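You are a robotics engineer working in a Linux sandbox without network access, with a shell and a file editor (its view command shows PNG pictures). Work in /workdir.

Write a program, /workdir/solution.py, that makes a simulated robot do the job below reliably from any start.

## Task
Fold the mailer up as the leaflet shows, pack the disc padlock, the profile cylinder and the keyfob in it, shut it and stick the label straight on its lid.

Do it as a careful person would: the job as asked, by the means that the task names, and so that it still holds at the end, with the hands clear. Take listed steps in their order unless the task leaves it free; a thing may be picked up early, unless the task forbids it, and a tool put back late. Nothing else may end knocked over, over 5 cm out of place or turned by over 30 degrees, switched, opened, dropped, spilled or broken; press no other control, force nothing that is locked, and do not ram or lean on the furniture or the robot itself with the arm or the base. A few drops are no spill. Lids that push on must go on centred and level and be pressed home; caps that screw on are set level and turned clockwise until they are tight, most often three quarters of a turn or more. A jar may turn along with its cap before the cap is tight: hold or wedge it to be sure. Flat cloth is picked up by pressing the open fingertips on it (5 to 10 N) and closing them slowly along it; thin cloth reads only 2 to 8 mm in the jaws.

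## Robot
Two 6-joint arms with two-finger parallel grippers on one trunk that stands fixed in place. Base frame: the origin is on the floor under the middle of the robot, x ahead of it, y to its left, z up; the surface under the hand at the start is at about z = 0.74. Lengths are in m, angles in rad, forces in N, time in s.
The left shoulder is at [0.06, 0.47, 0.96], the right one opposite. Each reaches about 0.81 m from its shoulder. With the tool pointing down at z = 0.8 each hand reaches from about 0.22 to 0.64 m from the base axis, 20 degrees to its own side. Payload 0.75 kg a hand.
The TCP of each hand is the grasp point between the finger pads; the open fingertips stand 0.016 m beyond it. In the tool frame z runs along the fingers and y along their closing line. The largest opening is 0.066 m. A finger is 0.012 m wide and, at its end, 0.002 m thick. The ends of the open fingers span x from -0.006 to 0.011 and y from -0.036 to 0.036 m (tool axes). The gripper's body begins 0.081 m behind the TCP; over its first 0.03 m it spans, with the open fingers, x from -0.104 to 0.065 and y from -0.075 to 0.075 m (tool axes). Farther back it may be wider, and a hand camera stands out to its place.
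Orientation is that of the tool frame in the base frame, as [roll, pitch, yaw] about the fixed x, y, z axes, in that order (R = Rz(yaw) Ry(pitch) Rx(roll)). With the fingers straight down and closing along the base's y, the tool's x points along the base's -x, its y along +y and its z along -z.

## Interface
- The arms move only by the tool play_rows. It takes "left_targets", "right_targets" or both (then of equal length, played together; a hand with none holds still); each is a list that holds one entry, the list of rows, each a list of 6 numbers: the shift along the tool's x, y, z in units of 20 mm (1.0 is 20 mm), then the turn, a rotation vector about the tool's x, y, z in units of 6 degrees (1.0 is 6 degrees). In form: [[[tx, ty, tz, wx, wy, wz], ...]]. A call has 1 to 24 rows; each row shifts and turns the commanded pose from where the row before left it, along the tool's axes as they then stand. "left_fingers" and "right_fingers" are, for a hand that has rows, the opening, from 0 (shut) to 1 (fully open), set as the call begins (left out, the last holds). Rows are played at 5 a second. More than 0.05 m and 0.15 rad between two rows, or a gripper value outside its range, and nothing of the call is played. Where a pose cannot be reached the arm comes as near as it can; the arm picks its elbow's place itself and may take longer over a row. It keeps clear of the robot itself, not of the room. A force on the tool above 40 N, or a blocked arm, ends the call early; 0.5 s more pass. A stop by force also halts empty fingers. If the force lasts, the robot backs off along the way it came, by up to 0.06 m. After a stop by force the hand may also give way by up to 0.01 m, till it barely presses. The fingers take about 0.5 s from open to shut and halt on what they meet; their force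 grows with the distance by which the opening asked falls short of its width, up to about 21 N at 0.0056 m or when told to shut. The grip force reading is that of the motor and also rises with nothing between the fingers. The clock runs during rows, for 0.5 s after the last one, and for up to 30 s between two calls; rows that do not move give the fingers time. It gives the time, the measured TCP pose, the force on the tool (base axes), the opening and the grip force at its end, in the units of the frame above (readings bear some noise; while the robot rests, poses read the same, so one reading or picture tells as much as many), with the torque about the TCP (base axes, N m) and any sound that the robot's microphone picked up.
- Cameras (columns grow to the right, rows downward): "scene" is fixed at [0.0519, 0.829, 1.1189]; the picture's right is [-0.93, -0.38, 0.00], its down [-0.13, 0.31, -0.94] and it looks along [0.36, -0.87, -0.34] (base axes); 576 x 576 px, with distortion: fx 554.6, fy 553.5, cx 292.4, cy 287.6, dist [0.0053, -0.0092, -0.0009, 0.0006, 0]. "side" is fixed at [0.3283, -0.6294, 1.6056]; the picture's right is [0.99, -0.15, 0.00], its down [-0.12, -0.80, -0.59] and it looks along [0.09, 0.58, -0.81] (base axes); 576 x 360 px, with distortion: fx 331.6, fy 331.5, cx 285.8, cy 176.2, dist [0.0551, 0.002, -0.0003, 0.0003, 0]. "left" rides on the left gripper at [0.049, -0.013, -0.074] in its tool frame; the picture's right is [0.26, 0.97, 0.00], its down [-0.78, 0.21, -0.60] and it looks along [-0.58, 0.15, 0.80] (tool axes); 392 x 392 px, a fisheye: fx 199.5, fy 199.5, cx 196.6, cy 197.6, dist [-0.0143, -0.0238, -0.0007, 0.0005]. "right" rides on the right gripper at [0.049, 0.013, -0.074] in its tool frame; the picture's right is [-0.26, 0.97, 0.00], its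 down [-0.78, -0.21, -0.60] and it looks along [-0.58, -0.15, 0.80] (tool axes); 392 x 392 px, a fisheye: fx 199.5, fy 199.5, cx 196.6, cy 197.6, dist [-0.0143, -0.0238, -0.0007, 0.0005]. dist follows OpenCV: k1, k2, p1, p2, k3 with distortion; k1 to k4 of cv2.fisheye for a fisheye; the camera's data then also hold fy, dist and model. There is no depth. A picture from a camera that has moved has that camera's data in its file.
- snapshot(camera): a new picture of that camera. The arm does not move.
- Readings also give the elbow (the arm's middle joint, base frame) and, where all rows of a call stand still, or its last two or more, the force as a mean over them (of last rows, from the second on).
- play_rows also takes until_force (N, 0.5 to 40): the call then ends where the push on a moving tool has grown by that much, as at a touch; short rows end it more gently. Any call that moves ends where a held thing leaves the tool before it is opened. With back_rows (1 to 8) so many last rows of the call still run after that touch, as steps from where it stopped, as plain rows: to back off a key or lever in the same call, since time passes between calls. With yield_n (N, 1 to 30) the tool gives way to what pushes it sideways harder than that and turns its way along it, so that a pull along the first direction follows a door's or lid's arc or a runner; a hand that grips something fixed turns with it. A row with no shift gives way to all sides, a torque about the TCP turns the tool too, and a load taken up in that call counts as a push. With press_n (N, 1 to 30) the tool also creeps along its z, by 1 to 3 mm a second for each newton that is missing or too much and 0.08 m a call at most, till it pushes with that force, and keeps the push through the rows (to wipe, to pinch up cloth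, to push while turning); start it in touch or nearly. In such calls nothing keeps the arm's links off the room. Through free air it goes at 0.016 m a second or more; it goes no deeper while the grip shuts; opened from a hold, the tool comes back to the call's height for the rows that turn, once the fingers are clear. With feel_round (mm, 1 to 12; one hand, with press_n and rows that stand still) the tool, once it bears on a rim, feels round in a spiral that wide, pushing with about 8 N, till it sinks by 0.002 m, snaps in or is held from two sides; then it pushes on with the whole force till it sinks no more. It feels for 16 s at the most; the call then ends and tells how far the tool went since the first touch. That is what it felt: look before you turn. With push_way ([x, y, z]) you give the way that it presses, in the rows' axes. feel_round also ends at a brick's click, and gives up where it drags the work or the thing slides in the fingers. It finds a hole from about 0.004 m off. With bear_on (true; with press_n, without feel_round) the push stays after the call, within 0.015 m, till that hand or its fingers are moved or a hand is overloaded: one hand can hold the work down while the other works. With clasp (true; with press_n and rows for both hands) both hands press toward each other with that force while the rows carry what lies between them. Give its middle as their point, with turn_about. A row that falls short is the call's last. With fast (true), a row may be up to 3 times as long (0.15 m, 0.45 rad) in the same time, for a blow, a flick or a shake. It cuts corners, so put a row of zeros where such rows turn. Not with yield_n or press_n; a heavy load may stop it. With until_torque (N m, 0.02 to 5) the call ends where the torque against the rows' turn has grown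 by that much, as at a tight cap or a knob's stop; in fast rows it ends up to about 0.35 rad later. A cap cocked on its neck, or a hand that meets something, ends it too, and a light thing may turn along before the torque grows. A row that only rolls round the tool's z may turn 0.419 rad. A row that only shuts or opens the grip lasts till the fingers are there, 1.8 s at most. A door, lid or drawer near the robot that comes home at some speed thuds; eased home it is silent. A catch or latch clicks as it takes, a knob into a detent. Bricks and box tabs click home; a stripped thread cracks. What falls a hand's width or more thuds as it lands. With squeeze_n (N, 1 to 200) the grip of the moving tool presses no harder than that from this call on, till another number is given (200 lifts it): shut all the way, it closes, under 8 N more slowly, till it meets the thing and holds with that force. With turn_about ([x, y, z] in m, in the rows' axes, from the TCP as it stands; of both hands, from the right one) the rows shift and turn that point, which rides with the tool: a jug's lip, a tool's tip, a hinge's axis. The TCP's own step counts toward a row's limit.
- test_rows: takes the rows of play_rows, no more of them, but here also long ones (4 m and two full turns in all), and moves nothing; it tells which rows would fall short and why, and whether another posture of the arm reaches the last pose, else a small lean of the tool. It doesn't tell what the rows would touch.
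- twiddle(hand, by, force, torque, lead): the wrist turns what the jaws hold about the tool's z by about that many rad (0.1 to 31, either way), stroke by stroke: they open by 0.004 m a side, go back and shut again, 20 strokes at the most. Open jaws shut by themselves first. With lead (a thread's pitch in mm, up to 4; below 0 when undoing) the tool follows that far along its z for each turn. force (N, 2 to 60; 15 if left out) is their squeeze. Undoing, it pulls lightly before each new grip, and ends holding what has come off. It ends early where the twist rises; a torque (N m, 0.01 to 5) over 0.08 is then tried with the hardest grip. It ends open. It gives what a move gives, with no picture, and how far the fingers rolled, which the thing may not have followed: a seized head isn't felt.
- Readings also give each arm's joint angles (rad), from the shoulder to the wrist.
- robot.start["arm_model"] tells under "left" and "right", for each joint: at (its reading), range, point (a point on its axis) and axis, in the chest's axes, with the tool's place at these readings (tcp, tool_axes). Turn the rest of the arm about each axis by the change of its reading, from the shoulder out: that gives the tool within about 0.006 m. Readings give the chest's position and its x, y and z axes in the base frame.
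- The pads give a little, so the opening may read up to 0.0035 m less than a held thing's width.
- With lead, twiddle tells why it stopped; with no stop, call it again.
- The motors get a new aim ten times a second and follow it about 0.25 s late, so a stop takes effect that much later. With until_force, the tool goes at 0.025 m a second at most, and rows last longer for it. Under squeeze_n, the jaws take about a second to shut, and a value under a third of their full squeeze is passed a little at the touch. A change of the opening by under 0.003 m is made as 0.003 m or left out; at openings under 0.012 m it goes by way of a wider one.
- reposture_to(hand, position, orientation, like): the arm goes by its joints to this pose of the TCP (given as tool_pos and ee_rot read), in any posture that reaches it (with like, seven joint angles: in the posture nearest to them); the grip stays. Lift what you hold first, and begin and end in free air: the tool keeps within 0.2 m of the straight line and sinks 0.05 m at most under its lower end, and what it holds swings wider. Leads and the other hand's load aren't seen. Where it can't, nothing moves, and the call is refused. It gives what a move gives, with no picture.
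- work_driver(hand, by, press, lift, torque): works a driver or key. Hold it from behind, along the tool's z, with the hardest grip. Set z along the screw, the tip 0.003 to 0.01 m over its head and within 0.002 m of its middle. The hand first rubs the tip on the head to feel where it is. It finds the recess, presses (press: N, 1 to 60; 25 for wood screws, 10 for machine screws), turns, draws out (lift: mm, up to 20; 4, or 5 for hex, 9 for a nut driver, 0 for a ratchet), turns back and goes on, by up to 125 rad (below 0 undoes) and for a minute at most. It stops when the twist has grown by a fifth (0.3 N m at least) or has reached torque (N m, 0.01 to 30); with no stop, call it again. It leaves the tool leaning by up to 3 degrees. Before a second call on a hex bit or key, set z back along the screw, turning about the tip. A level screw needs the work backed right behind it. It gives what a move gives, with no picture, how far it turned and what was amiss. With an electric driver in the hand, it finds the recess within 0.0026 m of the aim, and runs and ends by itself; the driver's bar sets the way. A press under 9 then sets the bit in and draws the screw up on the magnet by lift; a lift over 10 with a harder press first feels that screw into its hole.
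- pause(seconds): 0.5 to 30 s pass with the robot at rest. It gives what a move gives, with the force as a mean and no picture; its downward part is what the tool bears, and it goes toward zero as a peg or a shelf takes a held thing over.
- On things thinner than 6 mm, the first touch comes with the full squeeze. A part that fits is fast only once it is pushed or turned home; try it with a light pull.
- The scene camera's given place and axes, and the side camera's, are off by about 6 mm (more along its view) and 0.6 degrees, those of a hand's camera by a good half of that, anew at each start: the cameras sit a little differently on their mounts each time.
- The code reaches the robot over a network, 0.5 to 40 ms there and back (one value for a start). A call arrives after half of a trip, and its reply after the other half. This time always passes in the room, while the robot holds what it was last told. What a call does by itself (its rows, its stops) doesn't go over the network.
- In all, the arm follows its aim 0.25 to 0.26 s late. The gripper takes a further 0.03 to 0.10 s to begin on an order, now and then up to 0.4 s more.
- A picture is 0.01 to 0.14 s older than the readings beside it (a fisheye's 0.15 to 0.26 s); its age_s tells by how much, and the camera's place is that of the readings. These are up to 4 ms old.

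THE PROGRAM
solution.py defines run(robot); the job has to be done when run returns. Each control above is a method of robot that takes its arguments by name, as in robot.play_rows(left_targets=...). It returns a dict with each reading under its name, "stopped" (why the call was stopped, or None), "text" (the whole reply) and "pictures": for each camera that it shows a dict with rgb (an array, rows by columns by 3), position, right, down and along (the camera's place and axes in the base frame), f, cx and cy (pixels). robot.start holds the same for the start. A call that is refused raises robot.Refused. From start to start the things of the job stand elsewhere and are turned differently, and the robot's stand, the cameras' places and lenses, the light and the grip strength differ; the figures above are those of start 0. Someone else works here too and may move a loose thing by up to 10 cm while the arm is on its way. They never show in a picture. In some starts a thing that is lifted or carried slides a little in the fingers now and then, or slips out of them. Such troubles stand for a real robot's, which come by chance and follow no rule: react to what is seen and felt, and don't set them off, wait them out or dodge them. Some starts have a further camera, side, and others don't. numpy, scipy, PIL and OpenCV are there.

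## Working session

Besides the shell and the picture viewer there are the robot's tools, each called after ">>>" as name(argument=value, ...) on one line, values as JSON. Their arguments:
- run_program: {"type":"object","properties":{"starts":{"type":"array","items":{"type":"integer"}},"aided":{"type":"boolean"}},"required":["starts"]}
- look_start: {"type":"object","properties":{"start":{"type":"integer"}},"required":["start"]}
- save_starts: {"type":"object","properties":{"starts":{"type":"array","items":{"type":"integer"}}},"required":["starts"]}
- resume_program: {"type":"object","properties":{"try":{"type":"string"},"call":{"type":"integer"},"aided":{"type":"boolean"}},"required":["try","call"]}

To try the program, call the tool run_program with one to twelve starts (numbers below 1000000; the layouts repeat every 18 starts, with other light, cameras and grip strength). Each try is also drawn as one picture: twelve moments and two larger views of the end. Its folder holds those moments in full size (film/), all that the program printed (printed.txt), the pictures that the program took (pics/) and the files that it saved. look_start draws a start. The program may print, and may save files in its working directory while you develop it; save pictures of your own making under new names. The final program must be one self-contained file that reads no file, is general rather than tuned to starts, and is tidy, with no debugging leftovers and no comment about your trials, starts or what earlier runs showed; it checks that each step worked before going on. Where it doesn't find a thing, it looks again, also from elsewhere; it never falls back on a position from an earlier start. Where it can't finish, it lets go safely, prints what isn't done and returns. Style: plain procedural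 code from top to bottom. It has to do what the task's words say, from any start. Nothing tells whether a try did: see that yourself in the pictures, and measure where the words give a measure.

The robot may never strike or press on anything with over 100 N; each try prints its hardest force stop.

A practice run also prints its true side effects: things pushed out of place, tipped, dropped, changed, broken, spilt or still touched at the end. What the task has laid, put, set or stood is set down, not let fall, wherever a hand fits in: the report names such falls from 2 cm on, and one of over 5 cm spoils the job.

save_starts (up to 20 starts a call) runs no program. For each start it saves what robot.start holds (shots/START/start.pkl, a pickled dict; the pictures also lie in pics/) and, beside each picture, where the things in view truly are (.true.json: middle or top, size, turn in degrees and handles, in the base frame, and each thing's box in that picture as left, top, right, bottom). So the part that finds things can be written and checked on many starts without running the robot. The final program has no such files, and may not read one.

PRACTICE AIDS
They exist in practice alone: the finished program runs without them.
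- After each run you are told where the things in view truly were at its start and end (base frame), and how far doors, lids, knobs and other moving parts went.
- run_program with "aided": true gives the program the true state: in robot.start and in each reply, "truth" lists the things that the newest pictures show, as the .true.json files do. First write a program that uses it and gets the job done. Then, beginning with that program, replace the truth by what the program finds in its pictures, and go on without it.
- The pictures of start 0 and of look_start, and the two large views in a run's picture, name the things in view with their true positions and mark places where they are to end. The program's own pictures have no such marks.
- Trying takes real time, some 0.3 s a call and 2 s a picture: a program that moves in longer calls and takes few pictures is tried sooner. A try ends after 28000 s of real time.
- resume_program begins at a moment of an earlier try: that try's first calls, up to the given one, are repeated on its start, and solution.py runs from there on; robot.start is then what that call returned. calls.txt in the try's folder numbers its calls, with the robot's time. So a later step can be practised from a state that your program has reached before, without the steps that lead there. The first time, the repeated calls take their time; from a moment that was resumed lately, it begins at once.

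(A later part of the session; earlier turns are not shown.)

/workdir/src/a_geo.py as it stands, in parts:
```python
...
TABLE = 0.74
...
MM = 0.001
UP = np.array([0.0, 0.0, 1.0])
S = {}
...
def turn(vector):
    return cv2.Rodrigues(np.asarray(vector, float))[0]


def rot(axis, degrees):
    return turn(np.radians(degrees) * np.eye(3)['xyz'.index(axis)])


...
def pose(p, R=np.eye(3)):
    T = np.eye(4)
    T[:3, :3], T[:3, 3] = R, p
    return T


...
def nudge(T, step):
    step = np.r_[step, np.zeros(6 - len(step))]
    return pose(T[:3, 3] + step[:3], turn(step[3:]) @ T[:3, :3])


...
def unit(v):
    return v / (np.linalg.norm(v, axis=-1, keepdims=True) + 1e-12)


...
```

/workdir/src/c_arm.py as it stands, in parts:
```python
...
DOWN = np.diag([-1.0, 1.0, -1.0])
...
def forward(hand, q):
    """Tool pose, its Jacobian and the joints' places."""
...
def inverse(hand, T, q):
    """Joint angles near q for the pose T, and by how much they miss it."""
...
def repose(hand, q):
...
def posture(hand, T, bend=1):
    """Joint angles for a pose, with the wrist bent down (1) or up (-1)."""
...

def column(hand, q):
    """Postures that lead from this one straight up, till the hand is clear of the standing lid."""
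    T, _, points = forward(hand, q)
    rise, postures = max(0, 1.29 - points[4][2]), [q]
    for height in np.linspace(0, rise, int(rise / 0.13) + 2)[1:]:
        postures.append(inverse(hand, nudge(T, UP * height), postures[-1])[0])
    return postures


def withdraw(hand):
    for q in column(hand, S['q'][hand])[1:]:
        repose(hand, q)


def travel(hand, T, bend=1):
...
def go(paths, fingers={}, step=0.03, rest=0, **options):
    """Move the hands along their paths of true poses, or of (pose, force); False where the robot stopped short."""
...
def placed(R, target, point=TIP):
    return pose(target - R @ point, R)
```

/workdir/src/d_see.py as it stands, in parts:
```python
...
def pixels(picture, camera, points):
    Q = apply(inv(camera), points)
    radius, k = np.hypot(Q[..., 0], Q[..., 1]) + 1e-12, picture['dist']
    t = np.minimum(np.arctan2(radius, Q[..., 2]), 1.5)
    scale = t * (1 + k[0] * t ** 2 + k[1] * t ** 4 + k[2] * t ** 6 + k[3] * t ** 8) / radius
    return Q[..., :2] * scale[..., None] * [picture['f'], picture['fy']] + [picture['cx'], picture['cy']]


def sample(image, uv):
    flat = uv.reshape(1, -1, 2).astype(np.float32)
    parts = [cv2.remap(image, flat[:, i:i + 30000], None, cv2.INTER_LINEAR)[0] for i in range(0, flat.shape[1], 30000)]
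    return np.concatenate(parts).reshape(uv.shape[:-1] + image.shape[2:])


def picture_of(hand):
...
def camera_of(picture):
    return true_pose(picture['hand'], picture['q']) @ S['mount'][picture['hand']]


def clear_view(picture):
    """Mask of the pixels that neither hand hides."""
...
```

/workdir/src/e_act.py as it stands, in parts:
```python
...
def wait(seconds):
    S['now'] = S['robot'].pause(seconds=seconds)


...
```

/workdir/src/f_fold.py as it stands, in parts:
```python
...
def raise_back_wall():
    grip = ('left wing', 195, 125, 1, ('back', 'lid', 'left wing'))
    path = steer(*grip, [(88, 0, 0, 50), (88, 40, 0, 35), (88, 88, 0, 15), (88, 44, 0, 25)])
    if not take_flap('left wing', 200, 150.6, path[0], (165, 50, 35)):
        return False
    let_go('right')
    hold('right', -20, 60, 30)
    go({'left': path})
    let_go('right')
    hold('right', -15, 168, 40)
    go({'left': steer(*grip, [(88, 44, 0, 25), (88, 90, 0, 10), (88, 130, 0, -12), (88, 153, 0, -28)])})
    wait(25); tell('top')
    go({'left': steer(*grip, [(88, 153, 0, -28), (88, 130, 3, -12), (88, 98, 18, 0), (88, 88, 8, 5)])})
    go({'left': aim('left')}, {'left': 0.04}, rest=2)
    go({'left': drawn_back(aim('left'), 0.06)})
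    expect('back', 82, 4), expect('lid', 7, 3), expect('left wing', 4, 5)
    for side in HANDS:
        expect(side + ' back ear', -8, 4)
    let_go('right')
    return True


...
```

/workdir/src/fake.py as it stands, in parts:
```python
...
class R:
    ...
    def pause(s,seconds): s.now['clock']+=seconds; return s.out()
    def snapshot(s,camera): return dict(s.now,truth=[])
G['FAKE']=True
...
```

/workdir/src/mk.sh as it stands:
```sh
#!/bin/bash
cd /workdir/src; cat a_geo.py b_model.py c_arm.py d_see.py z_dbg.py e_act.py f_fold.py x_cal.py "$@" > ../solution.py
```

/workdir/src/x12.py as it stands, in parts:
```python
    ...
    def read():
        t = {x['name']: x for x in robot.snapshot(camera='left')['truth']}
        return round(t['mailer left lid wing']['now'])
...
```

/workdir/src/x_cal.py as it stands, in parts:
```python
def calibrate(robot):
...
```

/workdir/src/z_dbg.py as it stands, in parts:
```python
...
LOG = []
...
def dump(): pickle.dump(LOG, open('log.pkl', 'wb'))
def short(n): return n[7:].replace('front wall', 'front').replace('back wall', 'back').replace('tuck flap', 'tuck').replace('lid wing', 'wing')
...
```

View /workdir/v/a.png

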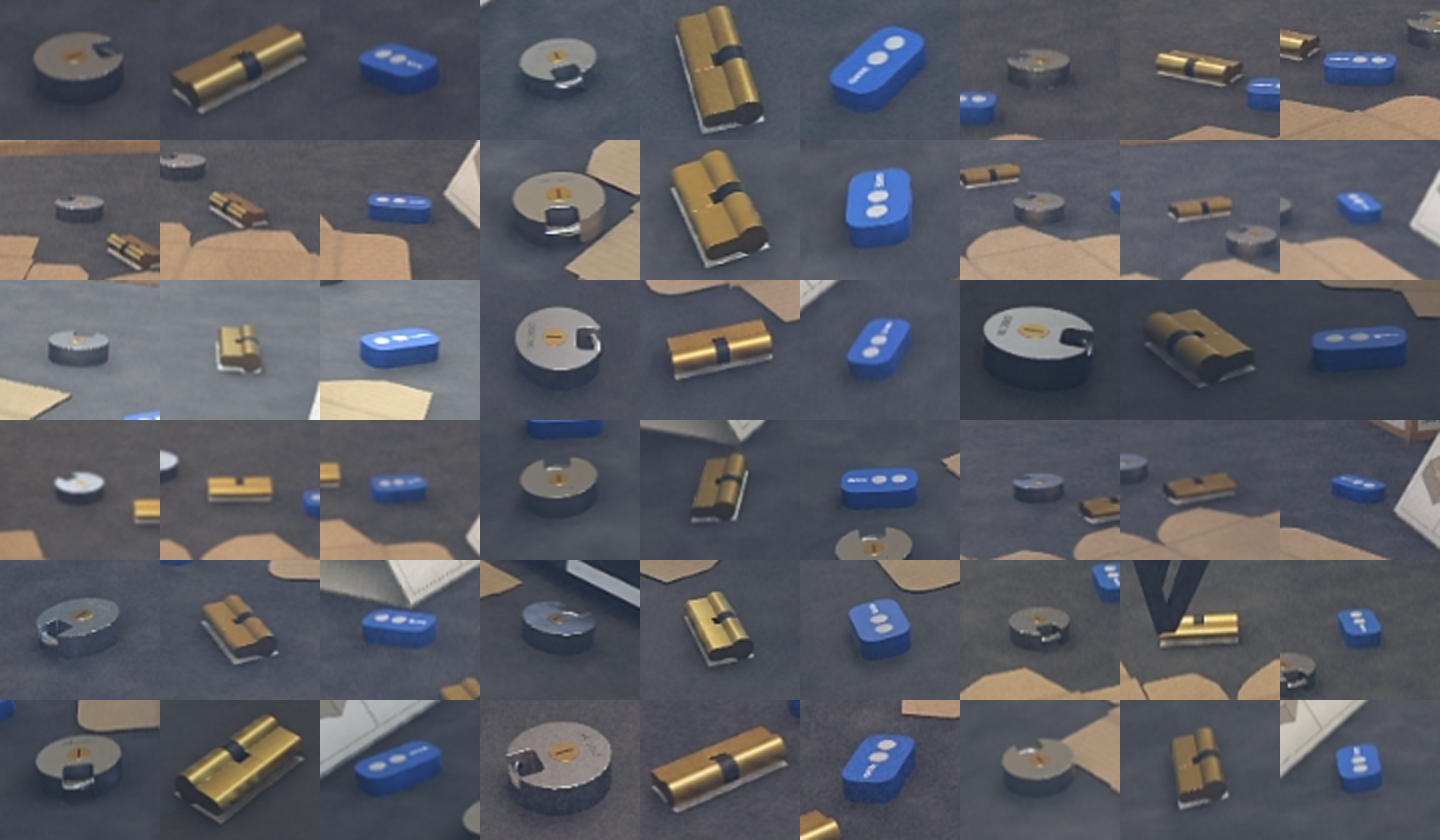

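```bash
cd /workdir/src; python3 - <<'EOF'
s=open('c_arm.py').read()
old=s[s.index('def column'):s.index('def withdraw')]
new='''def column(hand, q):
    """Postures that lead from this one up, till the hand is clear of the standing lid; drawn in where the arm is too short."""
    T, _, points = forward(hand, q)
    rise, postures, inward = max(0, 1.29 - points[4][2]), [q], unit((points[1] - points[4]) * [1, 1, 0])
    for height in np.linspace(0, rise, int(rise / 0.13) + 2)[1:]:
        for distance in np.arange(0, 0.2, 0.02):
            q, miss = inverse(hand, nudge(T, UP * height + inward * distance), postures[-1])
            if miss < 0.001 and q[2] > 0.5:
                postures.append(q)
                break
    return postures


'''
s=s.replace(old,new); open('c_arm.py','w').write(s)
s=open('f_fold.py').read()
s=s.replace("path[0], (165, 50, 35))","path[0], (155, 65, 35))"); open('f_fold.py','w').write(s)
EOF
cat > x16.py <<'EOF'
def run(robot):
    calibrate(robot); withdraw('right')
    truth = {}
    for x, y, back in ((0.36, 0.30, 0), (0.52, 0.22, 8), (0.54, 0.46, 8), (0.33, 0.52, 0)):
        T = pose([x, y, 0.97], rot('y', -back) @ DOWN)
        repose('left', posture('left', T)); wait(0.5); picture_of('left')
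    truth = {t['name']: t for t in S['robot'].snapshot(camera='scene')['truth']}
    for name in ('disc padlock', 'profile cylinder', 'keyfob'):
        t = truth[name]; yaw = (t['yaw'] + 90) % 180 - 90
        far = max(0, np.hypot(t['centre'][0] - 0.06, t['centre'][1] - 0.47) - 0.5)
        T = placed(rot('y', -far * 120) @ rot('z', yaw) @ DOWN, np.array(t['centre']) + UP * 0.07)
        repose('left', posture('left', nudge(T, UP * 0.04))); go({'left': T}, rest=2); picture_of('left')
        go({'left': nudge(T, UP * 0.05)})
    LOG.append(('items', truth)); dump()
EOF
./mk.sh x16.py; sed -i 's/def snapshot(s,camera): return dict(s.now,truth=\[\])/def snapshot(s,camera): return dict(s.now,truth=start["truth"])/' fake.py; for k in 0 8 9 12 13 17; do python3 fake.py $k | grep -v '^--'; done
```

```text
   24.5 CLOSE feeder right 6 [  79. -115.   64.]
calls 32 time 39.1
   28.4 CLOSE feeder right -3 [  66. -147.   67.]
calls 32 time 39.5
calls 32 time 39.1
   37.1 UNREACHABLE left [398.  45. 131.] 0.0317 [ 0.43  1.22  0.03 -0.15  1.5   0.64]
calls 32 time 39.5
calls 32 time 39.3
calls 32 time 39.5
```

>>> run_program(starts=[0,8,9,13,17,16], aided=true)

```text
start 0: the program ran to its end; ended at 58 s after 50 calls; force stops 0; side effects: none; picture: runs/051_start0/film.png
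truly, at the start (base frame, m): mailer middle [0.303, -0.057, 0.741], turned -99.0 degrees; disc padlock middle [0.339, 0.295, 0.749], turned 136.0 degrees; mailer inside top [0.307, -0.058, 0.743], turned -99.0 degrees; profile cylinder middle [0.463, 0.396, 0.748], turned 71.0 degrees; keyfob middle [0.546, 0.231, 0.748], turned -11.0 degrees; label middle [0.437, -0.392, 0.815], turned -122.0 degrees; mailer right outer wall middle [0.282, -0.193, 0.741], turned to 0.0 degrees (shut 90.0, open 0.0); mailer right back ear middle [0.376, -0.197, 0.741], turned to 0.0 degrees (shut 90.0, open 0.0); mailer back wall middle [0.397, -0.072, 0.741], turned to -0.0 degrees (shut 90.0, open 0.0); mailer right wall top middle [0.277, -0.229, 0.741], turned to 0.0 degrees (shut 90.0, open 0.0); mailer left inner wall middle [0.335, 0.151, 0.741], turned to 0.0 degrees (shut 90.0, open 0.0); mailer right front ear middle [0.191, -0.169, 0.741], turned to -0.0 degrees (shut 90.0, open 0.0); mailer front wall middle [0.209, -0.043, 0.741], turned to 0.0 degrees (shut 90.0, open 0.0); mailer right inner wall middle [0.271, -0.265, 0.741], turned to 0.0 degrees (shut 90.0, open 0.0); mailer left wall top middle [0.33, 0.115, 0.741], turned to 0.0 degrees (shut 90.0, open 0.0); mailer right lid wing middle [0.472, -0.201, 0.741], turned to 0.0 degrees (shut 90.0, open 0.0)
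truly, at the end (base frame, m): mailer middle [0.303, -0.057, 0.741], turned -99.0 degrees; disc padlock middle [0.339, 0.295, 0.749], turned 136.0 degrees; mailer inside top [0.307, -0.058, 0.743], turned -99.0 degrees; profile cylinder middle [0.463, 0.396, 0.748], turned 71.0 degrees; keyfob middle [0.546, 0.231, 0.748], turned -11.0 degrees; label middle [0.437, -0.392, 0.815], turned -122.0 degrees; mailer left lid wing middle [0.508, 0.03, 0.741], turned to 0.0 degrees (shut 90.0, open 0.0); mailer left back ear middle [0.415, 0.055, 0.741], turned to 0.0 degrees (shut 90.0, open 0.0); mailer left inner wall middle [0.335, 0.151, 0.741], turned to 0.0 degrees (shut 90.0, open 0.0); mailer left wall top middle [0.33, 0.115, 0.741], turned to 0.0 degrees (shut 90.0, open 0.0); mailer left outer wall middle [0.324, 0.078, 0.741], turned to 0.0 degrees (shut 90.0, open 0.0); mailer right back ear middle [0.376, -0.197, 0.741], turned to 0.0 degrees (shut 90.0, open 0.0); label feeder middle [0.459, -0.406, 0.777], turned -122.0 degrees; mailer lid middle [0.489, -0.086, 0.741], turned to -0.0 degrees (shut 90.0, open 0.0); mailer right lid wing middle [0.472, -0.201, 0.741], turned to 0.0 degrees (shut 90.0, open 0.0); mailer right wall top middle [0.277, -0.229, 0.741], turned to 0.0 degrees (shut 90.0, open 0.0)
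truly, parts that move: mailer right outer wall turns from 90 (shut) to 0 (open) degrees: 0 at the start, 0 to 0 on the way, 0 at the end; mailer right back ear turns from 90 (shut) to 0 (open) degrees: 0 at the start, 0 to 0 on the way, 0 at the end; mailer back wall turns from 90 (shut) to 0 (open) degrees: -0 at the start, -0 to -0 on the way, -0 at the end; mailer right wall top turns from 90 (shut) to 0 (open) degrees: 0 at the start, 0 to 0 on the way, 0 at the end; mailer left inner wall turns from 90 (shut) to 0 (open) degrees: 0 at the start, 0 to 0 on the way, 0 at the end; mailer right front ear turns from 90 (shut) to 0 (open) degrees: -0 at the start, -0 to -0 on the way, -0 at the end; mailer front wall turns from 90 (shut) to 0 (open) degrees: 0 at the start, 0 to 0 on the way, 0 at the end; mailer right inner wall turns from 90 (shut) to 0 (open) degrees: 0 at the start, 0 to 0 on the way, 0 at the end

start 8: the program ran to its end; ended at 59 s after 50 calls; force stops 0; side effects: none; picture: runs/051_start8/film.png
truly, at the start (base frame, m): mailer middle [0.304, -0.038, 0.741], turned -94.0 degrees; disc padlock middle [0.332, 0.377, 0.749], turned 69.0 degrees; mailer inside top [0.308, -0.039, 0.743], turned -94.0 degrees; profile cylinder middle [0.631, 0.297, 0.748], turned -52.0 degrees; keyfob middle [0.565, 0.172, 0.748], turned 8.0 degrees; label middle [0.455, -0.367, 0.815], turned -82.0 degrees; mailer left inner wall middle [0.318, 0.171, 0.741], turned to 0.0 degrees (shut 90.0, open 0.0); mailer left back ear middle [0.406, 0.083, 0.741], turned to 0.0 degrees (shut 90.0, open 0.0); mailer left wall top middle [0.315, 0.135, 0.741], turned to 0.0 degrees (shut 90.0, open 0.0); mailer left outer wall middle [0.313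, 0.098, 0.741], turned to 0.0 degrees (shut 90.0, open 0.0); mailer left lid wing middle [0.5, 0.066, 0.741], turned to 0.0 degrees (shut 90.0, open 0.0); mailer right outer wall middle [0.295, -0.175, 0.741], turned to 0.0 degrees (shut 90.0, open 0.0); mailer right back ear middle [0.389, -0.172, 0.741], turned to 0.0 degrees (shut 90.0, open 0.0); mailer back wall middle [0.399, -0.044, 0.741], turned to -0.0 degrees (shut 90.0, open 0.0); mailer right wall top middle [0.293, -0.212, 0.741], turned to 0.0 degrees (shut 90.0, open 0.0); mailer right front ear middle [0.202, -0.159, 0.741], turned to -0.0 degrees (shut 90.0, open 0.0)
truly, at the end (base frame, m): mailer middle [0.304, -0.038, 0.741], turned -94.0 degrees; disc padlock middle [0.332, 0.377, 0.749], turned 69.0 degrees; mailer inside top [0.308, -0.039, 0.743], turned -94.0 degrees; profile cylinder middle [0.631, 0.297, 0.748], turned -52.0 degrees; keyfob middle [0.565, 0.172, 0.748], turned 8.0 degrees; label middle [0.455, -0.367, 0.815], turned -82.0 degrees; mailer left lid wing middle [0.5, 0.066, 0.741], turned to 0.0 degrees (shut 90.0, open 0.0); mailer left back ear middle [0.406, 0.083, 0.741], turned to 0.0 degrees (shut 90.0, open 0.0); mailer tuck flap middle [0.582, -0.056, 0.741], turned to -0.0 degrees (shut 90.0, open 0.0); mailer lid middle [0.492, -0.05, 0.741], turned to -0.0 degrees (shut 90.0, open 0.0); mailer left inner wall middle [0.318, 0.171, 0.741], turned to 0.0 degrees (shut 90.0, open 0.0); mailer left wall top middle [0.315, 0.135, 0.741], turned to 0.0 degrees (shut 90.0, open 0.0); mailer left outer wall middle [0.313, 0.098, 0.741], turned to 0.0 degrees (shut 90.0, open 0.0); mailer back wall middle [0.399, -0.044, 0.741], turned to -0.0 degrees (shut 90.0, open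 0.0); label feeder middle [0.481, -0.363, 0.777], turned -82.0 degrees; mailer right back ear middle [0.389, -0.172, 0.741], turned to 0.0 degrees (shut 90.0, open 0.0)
truly, parts that move: mailer left inner wall turns from 90 (shut) to 0 (open) degrees: 0 at the start, 0 to 0 on the way, 0 at the end; mailer left back ear turns from 90 (shut) to 0 (open) degrees: 0 at the start, 0 to 0 on the way, 0 at the end; mailer left wall top turns from 90 (shut) to 0 (open) degrees: 0 at the start, 0 to 0 on the way, 0 at the end; mailer left outer wall turns from 90 (shut) to 0 (open) degrees: 0 at the start, 0 to 0 on the way, 0 at the end; mailer left lid wing turns from 90 (shut) to 0 (open) degrees: 0 at the start, 0 to 0 on the way, 0 at the end; mailer right outer wall turns from 90 (shut) to 0 (open) degrees: 0 at the start, 0 to 0 on the way, 0 at the end; mailer right back ear turns from 90 (shut) to 0 (open) degrees: 0 at the start, 0 to 0 on the way, 0 at the end; mailer back wall turns from 90 (shut) to 0 (open) degrees: -0 at the start, -0 to -0 on the way, -0 at the end

start 9: the program ran to its end; ended at 59 s after 50 calls; force stops 0; side effects: none; picture: runs/051_start9/film.png
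truly, at the start (base frame, m): mailer middle [0.303, 0.05, 0.741], turned -79.0 degrees; disc padlock middle [0.36, 0.399, 0.749], turned 43.0 degrees; mailer inside top [0.307, 0.05, 0.743], turned -79.0 degrees; profile cylinder middle [0.461, 0.341, 0.748], turned 2.0 degrees; keyfob middle [0.56, 0.304, 0.748], turned -168.0 degrees; label middle [0.467, -0.316, 0.815], turned -57.0 degrees; mailer left lid wing middle [0.467, 0.2, 0.741], turned to 0.0 degrees (shut 90.0, open 0.0); mailer left back ear middle [0.371, 0.193, 0.741], turned to 0.0 degrees (shut 90.0, open 0.0); mailer right outer wall middle [0.329, -0.085, 0.741], turned to 0.0 degrees (shut 90.0, open 0.0); mailer right front ear middle [0.235, -0.093, 0.741], turned to -0.0 degrees (shut 90.0, open 0.0); mailer left inner wall middle [0.264, 0.256, 0.741], turned to 0.0 degrees (shut 90.0, open 0.0); mailer right wall top middle [0.336, -0.121, 0.741], turned to 0.0 degrees (shut 90.0, open 0.0); mailer left wall top middle [0.27, 0.22, 0.741], turned to 0.0 degrees (shut 90.0, open 0.0); mailer front wall middle [0.21, 0.032, 0.741], turned to 0.0 degrees (shut 90.0, open 0.0); mailer right inner wall middle [0.343, -0.157, 0.741], turned to 0.0 degrees (shut 90.0, open 0.0); mailer left outer wall middle [0.277, 0.184, 0.741], turned to 0.0 degrees (shut 90.0, open 0.0)
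truly, at the end (base frame, m): mailer middle [0.303, 0.05, 0.741], turned -79.0 degrees; disc padlock middle [0.36, 0.399, 0.749], turned 43.0 degrees; mailer inside top [0.307, 0.05, 0.743], turned -79.0 degrees; profile cylinder middle [0.461, 0.341, 0.748], turned 2.0 degrees; keyfob middle [0.56, 0.304, 0.748], turned -168.0 degrees; label middle [0.467, -0.316, 0.815], turned -57.0 degrees; mailer left lid wing middle [0.467, 0.2, 0.741], turned to 0.0 degrees (shut 90.0, open 0.0); mailer tuck flap middle [0.576, 0.102, 0.741], turned to -0.0 degrees (shut 90.0, open 0.0); mailer left back ear middle [0.371, 0.193, 0.741], turned to 0.0 degrees (shut 90.0, open 0.0); mailer lid middle [0.488, 0.085, 0.741], turned to -0.0 degrees (shut 90.0, open 0.0); mailer back wall middle [0.397, 0.068, 0.741], turned to -0.0 degrees (shut 90.0, open 0.0); label feeder middle [0.488, -0.302, 0.777], turned -57.0 degrees; mailer left inner wall middle [0.264, 0.256, 0.741], turned to 0.0 degrees (shut 90.0, open 0.0); mailer left wall top middle [0.27, 0.22, 0.741], turned to 0.0 degrees (shut 90.0, open 0.0); mailer left outer wall middle [0.277, 0.184, 0.741], turned to 0.0 degrees (shut 90.0, open 0.0); leaflet middle [0.761, 0.015, 0.873], turned -76.0 degrees
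truly, parts that move: mailer left lid wing turns from 90 (shut) to 0 (open) degrees: 0 at the start, 0 to 0 on the way, 0 at the end; mailer left back ear turns from 90 (shut) to 0 (open) degrees: 0 at the start, 0 to 0 on the way, 0 at the end; mailer right outer wall turns from 90 (shut) to 0 (open) degrees: 0 at the start, 0 to 0 on the way, 0 at the end; mailer right front ear turns from 90 (shut) to 0 (open) degrees: -0 at the start, -0 to -0 on the way, -0 at the end; mailer left inner wall turns from 90 (shut) to 0 (open) degrees: 0 at the start, 0 to 0 on the way, 0 at the end; mailer right wall top turns from 90 (shut) to 0 (open) degrees: 0 at the start, 0 to 0 on the way, 0 at the end; mailer left wall top turns from 90 (shut) to 0 (open) degrees: 0 at the start, 0 to 0 on the way, 0 at the end; mailer front wall turns from 90 (shut) to 0 (open) degrees: 0 at the start, 0 to 0 on the way, 0 at the end

start 13: the program ran to its end; ended at 59 s after 50 calls; force stops 0; side effects: none; picture: runs/051_start13/film.png
truly, at the start (base frame, m): mailer middle [0.277, 0.023, 0.741], turned -87.0 degrees; disc padlock middle [0.247, 0.347, 0.749], turned 103.0 degrees; mailer inside top [0.281, 0.024, 0.743], turned -87.0 degrees; profile cylinder middle [0.487, 0.277, 0.748], turned 80.0 degrees; keyfob middle [0.614, 0.178, 0.748], turned 89.0 degrees; label middle [0.45, -0.353, 0.815], turned -114.0 degrees; mailer right back ear middle [0.378, -0.099, 0.741], turned to 0.0 degrees (shut 90.0, open 0.0); mailer right outer wall middle [0.285, -0.113, 0.741], turned to 0.0 degrees (shut 90.0, open 0.0); mailer right wall top middle [0.287, -0.15, 0.741], turned to 0.0 degrees (shut 90.0, open 0.0); mailer left back ear middle [0.363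, 0.156, 0.741], turned to 0.0 degrees (shut 90.0, open 0.0); mailer right inner wall middle [0.289, -0.186, 0.741], turned to 0.0 degrees (shut 90.0, open 0.0); mailer left inner wall middle [0.264, 0.233, 0.741], turned to 0.0 degrees (shut 90.0, open 0.0); mailer left wall top middle [0.267, 0.197, 0.741], turned to 0.0 degrees (shut 90.0, open 0.0); mailer back wall middle [0.372, 0.029, 0.741], turned to -0.0 degrees (shut 90.0, open 0.0); mailer left outer wall middle [0.269, 0.16, 0.741], turned to 0.0 degrees (shut 90.0, open 0.0); mailer right lid wing middle [0.472, -0.083, 0.741], turned to 0.0 degrees (shut 90.0, open 0.0)
truly, at the end (base frame, m): mailer middle [0.277, 0.023, 0.741], turned -87.0 degrees; disc padlock middle [0.247, 0.347, 0.749], turned 103.0 degrees; mailer inside top [0.281, 0.024, 0.743], turned -87.0 degrees; profile cylinder middle [0.487, 0.277, 0.748], turned 80.0 degrees; keyfob middle [0.614, 0.178, 0.748], turned 89.0 degrees; label middle [0.45, -0.353, 0.815], turned -114.0 degrees; leaflet middle [0.765, 0.05, 0.873], turned -94.0 degrees; mailer tuck flap middle [0.554, 0.039, 0.741], turned to -0.0 degrees (shut 90.0, open 0.0); mailer left lid wing middle [0.459, 0.151, 0.741], turned to 0.0 degrees (shut 90.0, open 0.0); mailer lid middle [0.465, 0.034, 0.741], turned to -0.0 degrees (shut 90.0, open 0.0); mailer left back ear middle [0.363, 0.156, 0.741], turned to 0.0 degrees (shut 90.0, open 0.0); mailer back wall middle [0.372, 0.029, 0.741], turned to -0.0 degrees (shut 90.0, open 0.0); mailer right lid wing middle [0.472, -0.083, 0.741], turned to 0.0 degrees (shut 90.0, open 0.0); label feeder middle [0.474, -0.363, 0.777], turned -114.0 degrees; mailer right inner wall middle [0.289, -0.186, 0.741], turned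 to 0.0 degrees (shut 90.0, open 0.0); mailer right wall top middle [0.287, -0.15, 0.741], turned to 0.0 degrees (shut 90.0, open 0.0)
truly, parts that move: mailer right back ear turns from 90 (shut) to 0 (open) degrees: 0 at the start, 0 to 0 on the way, 0 at the end; mailer right outer wall turns from 90 (shut) to 0 (open) degrees: 0 at the start, 0 to 0 on the way, 0 at the end; mailer right wall top turns from 90 (shut) to 0 (open) degrees: 0 at the start, 0 to 0 on the way, 0 at the end; mailer left back ear turns from 90 (shut) to 0 (open) degrees: 0 at the start, 0 to 0 on the way, 0 at the end; mailer right inner wall turns from 90 (shut) to 0 (open) degrees: 0 at the start, 0 to 0 on the way, 0 at the end; mailer left inner wall turns from 90 (shut) to 0 (open) degrees: 0 at the start, 0 to 0 on the way, 0 at the end; mailer left wall top turns from 90 (shut) to 0 (open) degrees: 0 at the start, 0 to 0 on the way, 0 at the end; mailer back wall turns from 90 (shut) to 0 (open) degrees: -0 at the start, -0 to -0 on the way, -0 at the end

start 17: the program ran to its end; ended at 60 s after 50 calls; force stops 0; side effects: none; picture: runs/051_start17/film.png
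truly, at the start (base frame, m): mailer middle [0.284, 0.098, 0.741], turned -123.0 degrees; disc padlock middle [0.458, 0.31, 0.749], turned -139.0 degrees; mailer inside top [0.287, 0.095, 0.743], turned -123.0 degrees; profile cylinder middle [0.618, 0.406, 0.748], turned 127.0 degrees; keyfob middle [0.623, 0.213, 0.748], turned 121.0 degrees; label middle [0.517, -0.266, 0.815], turned -94.0 degrees; mailer back wall middle [0.364, 0.046, 0.741], turned to -0.0 degrees (shut 90.0, open 0.0); mailer right back ear middle [0.294, -0.06, 0.741], turned to 0.0 degrees (shut 90.0, open 0.0); mailer right lid wing middle [0.38, -0.103, 0.741], turned to 0.0 degrees (shut 90.0, open 0.0); mailer lid middle [0.443, -0.004, 0.741], turned to -0.0 degrees (shut 90.0, open 0.0); mailer right outer wall middle [0.21, -0.018, 0.741], turned to 0.0 degrees (shut 90.0, open 0.0); mailer left inner wall middle [0.397, 0.275, 0.741], turned to 0.0 degrees (shut 90.0, open 0.0); mailer left wall top middle [0.377, 0.244, 0.741], turned to 0.0 degrees (shut 90.0, open 0.0); mailer right wall top middle [0.19, -0.049, 0.741], turned to 0.0 degrees (shut 90.0, open 0.0); mailer tuck flap middle [0.518, -0.052, 0.741], turned to -0.0 degrees (shut 90.0, open 0.0); mailer left outer wall middle [0.358, 0.213, 0.741], turned to 0.0 degrees (shut 90.0, open 0.0)
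truly, at the end (base frame, m): mailer middle [0.284, 0.098, 0.741], turned -123.0 degrees; disc padlock middle [0.458, 0.31, 0.749], turned -139.0 degrees; mailer inside top [0.287, 0.095, 0.743], turned -123.0 degrees; profile cylinder middle [0.618, 0.406, 0.748], turned 127.0 degrees; keyfob middle [0.623, 0.213, 0.748], turned 121.0 degrees; label middle [0.517, -0.266, 0.815], turned -94.0 degrees; mailer left lid wing middle [0.506, 0.094, 0.741], turned to 0.0 degrees (shut 90.0, open 0.0); mailer left back ear middle [0.431, 0.155, 0.741], turned to 0.0 degrees (shut 90.0, open 0.0); leaflet middle [0.777, 0.03, 0.873], turned -92.0 degrees; mailer left inner wall middle [0.397, 0.275, 0.741], turned to 0.0 degrees (shut 90.0, open 0.0); mailer left wall top middle [0.377, 0.244, 0.741], turned to 0.0 degrees (shut 90.0, open 0.0); mailer left outer wall middle [0.358, 0.213, 0.741], turned to 0.0 degrees (shut 90.0, open 0.0); mailer lid middle [0.443, -0.004, 0.741], turned to -0.0 degrees (shut 90.0, open 0.0); mailer tuck flap middle [0.518, -0.052, 0.741], turned to -0.0 degrees (shut 90.0, open 0.0); mailer back wall middle [0.364, 0.046, 0.741], turned to -0.0 degrees (shut 90.0, open 0.0); label feeder middle [0.543, -0.267, 0.777], turned -94.0 degrees
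truly, parts that move: mailer back wall turns from 90 (shut) to 0 (open) degrees: -0 at the start, -0 to -0 on the way, -0 at the end; mailer right back ear turns from 90 (shut) to 0 (open) degrees: 0 at the start, 0 to 0 on the way, 0 at the end; mailer right lid wing turns from 90 (shut) to 0 (open) degrees: 0 at the start, 0 to 0 on the way, 0 at the end; mailer lid turns from 90 (shut) to 0 (open) degrees: -0 at the start, -0 to -0 on the way, -0 at the end; mailer right outer wall turns from 90 (shut) to 0 (open) degrees: 0 at the start, 0 to 0 on the way, 0 at the end; mailer left inner wall turns from 90 (shut) to 0 (open) degrees: 0 at the start, 0 to 0 on the way, 0 at the end; mailer left wall top turns from 90 (shut) to 0 (open) degrees: 0 at the start, 0 to 0 on the way, 0 at the end; mailer right wall top turns from 90 (shut) to 0 (open) degrees: 0 at the start, 0 to 0 on the way, 0 at the end

start 16: the program ran to its end; ended at 59 s after 50 calls; force stops 0; side effects: none; picture: runs/051_start16/film.png
truly, at the start (base frame, m): mailer middle [0.279, 0.025, 0.741], turned -89.0 degrees; disc padlock middle [0.32, 0.392, 0.749], turned -54.0 degrees; mailer inside top [0.283, 0.025, 0.743], turned -89.0 degrees; profile cylinder middle [0.503, 0.36, 0.748], turned 54.0 degrees; keyfob middle [0.478, 0.262, 0.748], turned -86.0 degrees; label middle [0.48, -0.379, 0.815], turned -125.0 degrees; mailer right back ear middle [0.376, -0.1, 0.741], turned to 0.0 degrees (shut 90.0, open 0.0); mailer back wall middle [0.374, 0.027, 0.741], turned to -0.0 degrees (shut 90.0, open 0.0); mailer right outer wall middle [0.282, -0.112, 0.741], turned to 0.0 degrees (shut 90.0, open 0.0); mailer right wall top middle [0.283, -0.149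, 0.741], turned to 0.0 degrees (shut 90.0, open 0.0); mailer right lid wing middle [0.471, -0.088, 0.741], turned to 0.0 degrees (shut 90.0, open 0.0); mailer lid middle [0.468, 0.029, 0.741], turned to -0.0 degrees (shut 90.0, open 0.0); mailer right inner wall middle [0.284, -0.185, 0.741], turned to 0.0 degrees (shut 90.0, open 0.0); mailer right front ear middle [0.188, -0.104, 0.741], turned to -0.0 degrees (shut 90.0, open 0.0); mailer front wall middle [0.185, 0.023, 0.741], turned to 0.0 degrees (shut 90.0, open 0.0); mailer left back ear middle [0.37, 0.155, 0.741], turned to 0.0 degrees (shut 90.0, open 0.0)
truly, at the end (base frame, m): mailer middle [0.279, 0.025, 0.741], turned -89.0 degrees; disc padlock middle [0.368, 0.448, 0.749], turned -54.0 degrees; mailer inside top [0.283, 0.025, 0.743], turned -89.0 degrees; profile cylinder middle [0.503, 0.36, 0.748], turned 54.0 degrees; keyfob middle [0.478, 0.262, 0.748], turned -86.0 degrees; label middle [0.48, -0.379, 0.815], turned -125.0 degrees; mailer left lid wing middle [0.466, 0.146, 0.741], turned to 0.0 degrees (shut 90.0, open 0.0); mailer left back ear middle [0.37, 0.155, 0.741], turned to 0.0 degrees (shut 90.0, open 0.0); mailer left inner wall middle [0.275, 0.235, 0.741], turned to 0.0 degrees (shut 90.0, open 0.0); mailer left wall top middle [0.276, 0.199, 0.741], turned to 0.0 degrees (shut 90.0, open 0.0); mailer left outer wall middle [0.276, 0.162, 0.741], turned to 0.0 degrees (shut 90.0, open 0.0); mailer lid middle [0.468, 0.029, 0.741], turned to -0.0 degrees (shut 90.0, open 0.0); mailer tuck flap middle [0.557, 0.031, 0.741], turned to -0.0 degrees (shut 90.0, open 0.0); mailer back wall middle [0.374, 0.027, 0.741], turned to -0.0 degrees (shut 90.0, open 0.0); mailer left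 front ear middle [0.183, 0.151, 0.741], turned to -0.0 degrees (shut 90.0, open 0.0); mailer right inner wall middle [0.284, -0.185, 0.741], turned to 0.0 degrees (shut 90.0, open 0.0)
truly, parts that move: mailer right back ear turns from 90 (shut) to 0 (open) degrees: 0 at the start, 0 to 0 on the way, 0 at the end; mailer back wall turns from 90 (shut) to 0 (open) degrees: -0 at the start, -0 to -0 on the way, -0 at the end; mailer right outer wall turns from 90 (shut) to 0 (open) degrees: 0 at the start, 0 to 0 on the way, 0 at the end; mailer right wall top turns from 90 (shut) to 0 (open) degrees: 0 at the start, 0 to 0 on the way, 0 at the end; mailer right lid wing turns from 90 (shut) to 0 (open) degrees: 0 at the start, 0 to 0 on the way, 0 at the end; mailer lid turns from 90 (shut) to 0 (open) degrees: -0 at the start, -0 to -0 on the way, -0 at the end; mailer right inner wall turns from 90 (shut) to 0 (open) degrees: 0 at the start, 0 to 0 on the way, 0 at the end; mailer right front ear turns from 90 (shut) to 0 (open) degrees: -0 at the start, -0 to -0 on the way, -0 at the end
```

```bash
cd /workdir; cat > dev/i1.py <<'EOF'
import sys,pickle,glob,numpy as np,cv2
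G={}; exec(open('/workdir/solution.py').read(),G); S=G['S']; G['trace']=lambda *a:None
def load(k):
    L=pickle.load(open(f'/workdir/runs/051_start{k}/log.pkl','rb')); P=[e for e in L if e[0]=='picture'][-7:]
    S.update(P[0][2]); return [e[1] for e in P], L[-1][1]
def top(p,x0,y0,nx,ny,step,z):
    g=np.stack(np.meshgrid(x0-np.arange(nx)*step,y0-np.arange(ny)*step,[z],indexing='ij'),-1)[:,:,0]
    uv=G['pixels'](p,G['camera_of'](p),g); return G['sample'](p['rgb'],uv)*G['sample'](G['clear_view'](p),uv)[...,None]
if __name__=='__main__':
    rows=[]
    for k in (0,8,9,13,17,16):
        P,t=load(k); r=[top(p,0.8,0.7,200,200,0.003,0.757) for p in P[:4]]
        for p,n in zip(P[4:],('disc padlock','profile cylinder','keyfob')):
            c=t[n]['centre']; r.append(top(p,c[0]+0.06,c[1]+0.06,200,200,0.0006,0.757))
        rows.append(np.hstack(r))
    cv2.imwrite('/workdir/v/a.png',np.vstack(rows)[:,:,::-1])
EOF
python3 dev/i1.py
```

```text
(no output)
```

View /workdir/v/a.png

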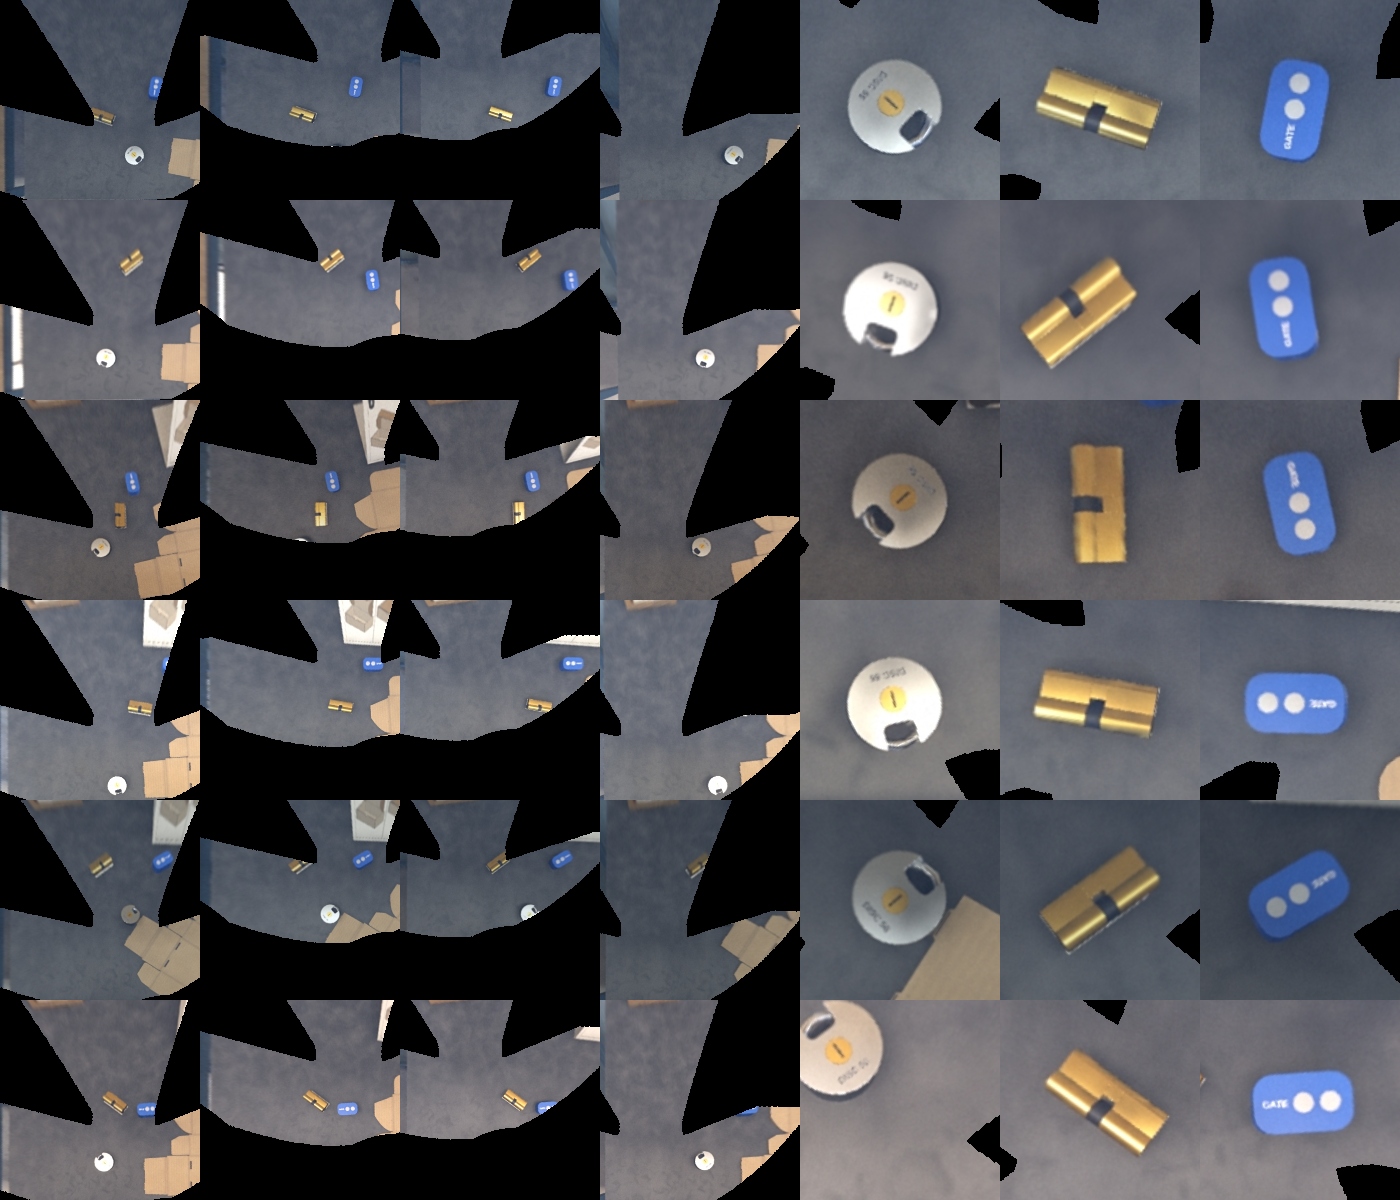

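```bash
cd /workdir/src; cat > g_items.py <<'EOF'


# ---------------------------------------------------------------- the things to pack
# name: (width across the grip, height, radius of the window it is matched in)

ITEMS = {'disc padlock': (0.057, 0.018, 0.036), 'profile cylinder': (0.033, 0.017, 0.043), 'keyfob': (0.036, 0.016, 0.038)}


def drawing(name, u, v):
    """The thing's colours seen from above, at points given in mm along and across it."""
    table, steel, brass, dark, blue = (90, 93, 105), (175, 175, 175), (195, 150, 65), (60, 60, 70), (60, 105, 200)
    patches = {
        'disc padlock': [(np.hypot(u, v) < 28.6, steel), ((u > 10) & (u < 29) & (abs(v) < 8), table), (np.hypot(u + 3, v) < 8, brass)],
        'profile cylinder': [((abs(u) < 35) & (abs(v) < 16), brass), ((abs(u) < 5) & (abs(v - 8) < 8), dark)],
        'keyfob': [(np.hypot(np.maximum(abs(u) - 19, 0), np.maximum(abs(v) - 7, 0)) < 11, blue),
                   (np.hypot(abs(u - 8) - 8, v) < 6, steel)]}
    image = np.full(u.shape + (3,), table, np.float32)
    for where_so, colour in patches[name]:
        image[where_so] = colour
    return image


def features(image):
    """Warmth of colour, and strength of edges whichever side is the brighter."""
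    logs = cv2.GaussianBlur(np.log(image + 25), (0, 0), 0.8)
    slopes = np.sqrt(sum(np.gradient(logs, axis=axis) ** 2 for axis in (0, 1)).sum(2))
    return logs[..., 0] - logs[..., 2], cv2.GaussianBlur(np.tanh(slopes / 0.15), (0, 0), 0.7)


def square(half, step):
    ticks = np.arange(-round(half / step), round(half / step) + 1) * step
    return np.stack(np.meshgrid(ticks, ticks, indexing='ij'), -1)


def from_above(picture, points, z):
    """The picture's colours at these points of a level plane, and whether they are in sight."""
    uv = pixels(picture, camera_of(picture), np.dstack([points, np.full(points.shape[:2], z)]))
    return sample(picture['rgb'].astype(np.float32), uv), sample(clear_view(picture), uv) > 0


def match_item(name, picture, centre, half, step, yaws):
    """Where around that centre the thing fits best: score (1 at most), x, y and yaw."""
    _, height, radius = ITEMS[name]
    points, local = square(half + radius, step) + centre, square(radius, step)
    image, seen = from_above(picture, points, TABLE + height - 0.001)
    if not seen.any():
        return (0, *centre, 0)
    image[~seen] = np.median(image[seen], 0)
    window = np.float32(np.linalg.norm(local, axis=2) < radius)
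    window /= window.sum()
    found, best = features(image), (0, *centre, 0)
    spreads = [np.sqrt(abs(cv2.filter2D(f * f, -1, window) - cv2.filter2D(f, -1, window) ** 2) + 0.05 ** 2) for f in found]
    for yaw in yaws:
        u, v = np.moveaxis(local @ turn(yaw * UP)[:2, :2] / MM, -1, 0)
        scores = 0
        for f, spread, wanted in zip(found, spreads, features(drawing(name, u, v))):
            wanted = wanted - (wanted * window).sum()
            scores = scores + cv2.filter2D(f, -1, wanted * window / np.sqrt((wanted ** 2 * window).sum())) / spread / 2
        scores = scores * seen * (abs(points - centre).max(2) <= half)
        best = max(best, (scores.max(), *points[np.unravel_index(scores.argmax(), scores.shape)], yaw))
    return best


def find_item(name, picture, centre, half):
    _, x, y, yaw = match_item(name, picture, centre, half, 0.002, np.radians(np.arange(0, 360, 12)))
    return match_item(name, picture, np.array([x, y]), 0.005, 0.001, yaw + np.radians(np.arange(-10, 11, 2)))
EOF
sed -i 's/f_fold.py x_cal.py/f_fold.py g_items.py x_cal.py/' mk.sh; ./mk.sh x16.py; cd ..; cat > dev/i2.py <<'EOF'
import sys,time; sys.path.insert(0,'/workdir/dev'); from i1 import *
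for k in (0,8,9,13,17,16):
    P,t=load(k)
    for i,n in enumerate(G['ITEMS']):
        c=np.array(t[n]['centre'][:2]); out=[]; t0=time.time()
        for j,p in enumerate(P[:4]+[P[4+i]]):
            s,x,y,yaw=G['find_item'](n,p,np.array([0.48,0.33]) if j<4 else c,0.3 if j<4 else 0.11)
            d=np.array([x,y])-c
            out.append('%.2f'%s+('(%3d %3d %4d)'%(*np.round(d*1000),(np.degrees(yaw)-t[n]['yaw']+90)%180-90) if abs(d).max()<0.02 else '  FALSE       '))
        print(k,n[:4],*out,'%.1fs'%(time.time()-t0))
EOF
python3 dev/i2.py
```

```text
0 disc 0.84( -4   3  -90) 0.30  FALSE        0.32  FALSE        0.78( -3   4  -87) 0.82( -4   3   88) 2.2s
0 prof 0.65( -9   1   -1) 0.72( -3  -1   -1) 0.67( -4   3    1) 0.53  FALSE        0.70( -4   1   -1) 2.4s
0 keyf 0.75( -3   4   -3) 0.87( -4   3    0) 0.75( -3   4   -1) 0.40  FALSE        0.90( -5   4   -1) 2.2s
8 disc 0.75( -5   7  -89) 0.27  FALSE        0.29  FALSE        0.79( -6   9  -89) 0.75( -5   6  -89) 2.1s
8 prof 0.63(-12   9    2) 0.70( -9   9    0) 0.77( -8  14    0) 0.45  FALSE        0.78( -6  12    0) 2.2s
8 keyf 0.36  FALSE        0.82( -3  12    0) 0.65( -3  14    0) 0.37  FALSE        0.89( -3  11    0) 2.1s
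9 disc 0.80( -2   1   89) 0.33  FALSE        0.32  FALSE        0.78(  0  -2  -89) 0.79(  0   1  -89) 2.2s
9 prof 0.85( -4  -1    0) 0.79( -2  -1    0) 0.61(  0   2   -2) 0.26  FALSE        0.90( -2   1   -2) 2.2s
9 keyf 0.72( -3   1    0) 0.81( -2   1    0) 0.76( -1  -2    0) 0.44  FALSE        0.88( -1   1    0) 2.1s
13 disc 0.72( -3   3  -88) 0.24  FALSE        0.35  FALSE        0.40( -2   1  -88) 0.81( -2   4   89) 2.1s
13 prof 0.75( -7   4    0) 0.74( -3   3    0) 0.73( -3   4    0) 0.26  FALSE        0.75( -1   2    0) 2.1s
13 keyf 0.42  FALSE        0.72( -3   4    0) 0.72( -2   2    0) 0.42  FALSE        0.88( -2   4    0) 2.1s
17 disc 0.70(  1   0   87) 0.73(  2   1   87) 0.53(  2   0  -89) 0.23  FALSE        0.72(  2   1   87) 2.1s
17 prof 0.59( -8  -8   -1) 0.45(-15  -5  -48) 0.67( -1  -1    1) 0.57( -5  -4    3) 0.76(  2   0    1) 2.2s
17 keyf 0.65(  1  -1    1) 0.77(  2   0   -1) 0.77(  2   0   -1) 0.43  FALSE        0.86(  5   0    1) 2.2s
16 disc 0.47( -5  -2  -90) 0.22  FALSE        0.31  FALSE        0.71(  0  -4  -90) 0.81  FALSE        2.2s
16 prof 0.73( -5  -2   -2) 0.75( -1  -5    0) 0.73( -2  -4    0) 0.47  FALSE        0.75( -1  -4   -2) 2.4s
16 keyf 0.66( -3  -2    0) 0.88( -3  -3    0) 0.50(  1   8   -4) 0.42  FALSE        0.89( -1  -2    0) 2.3s
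```

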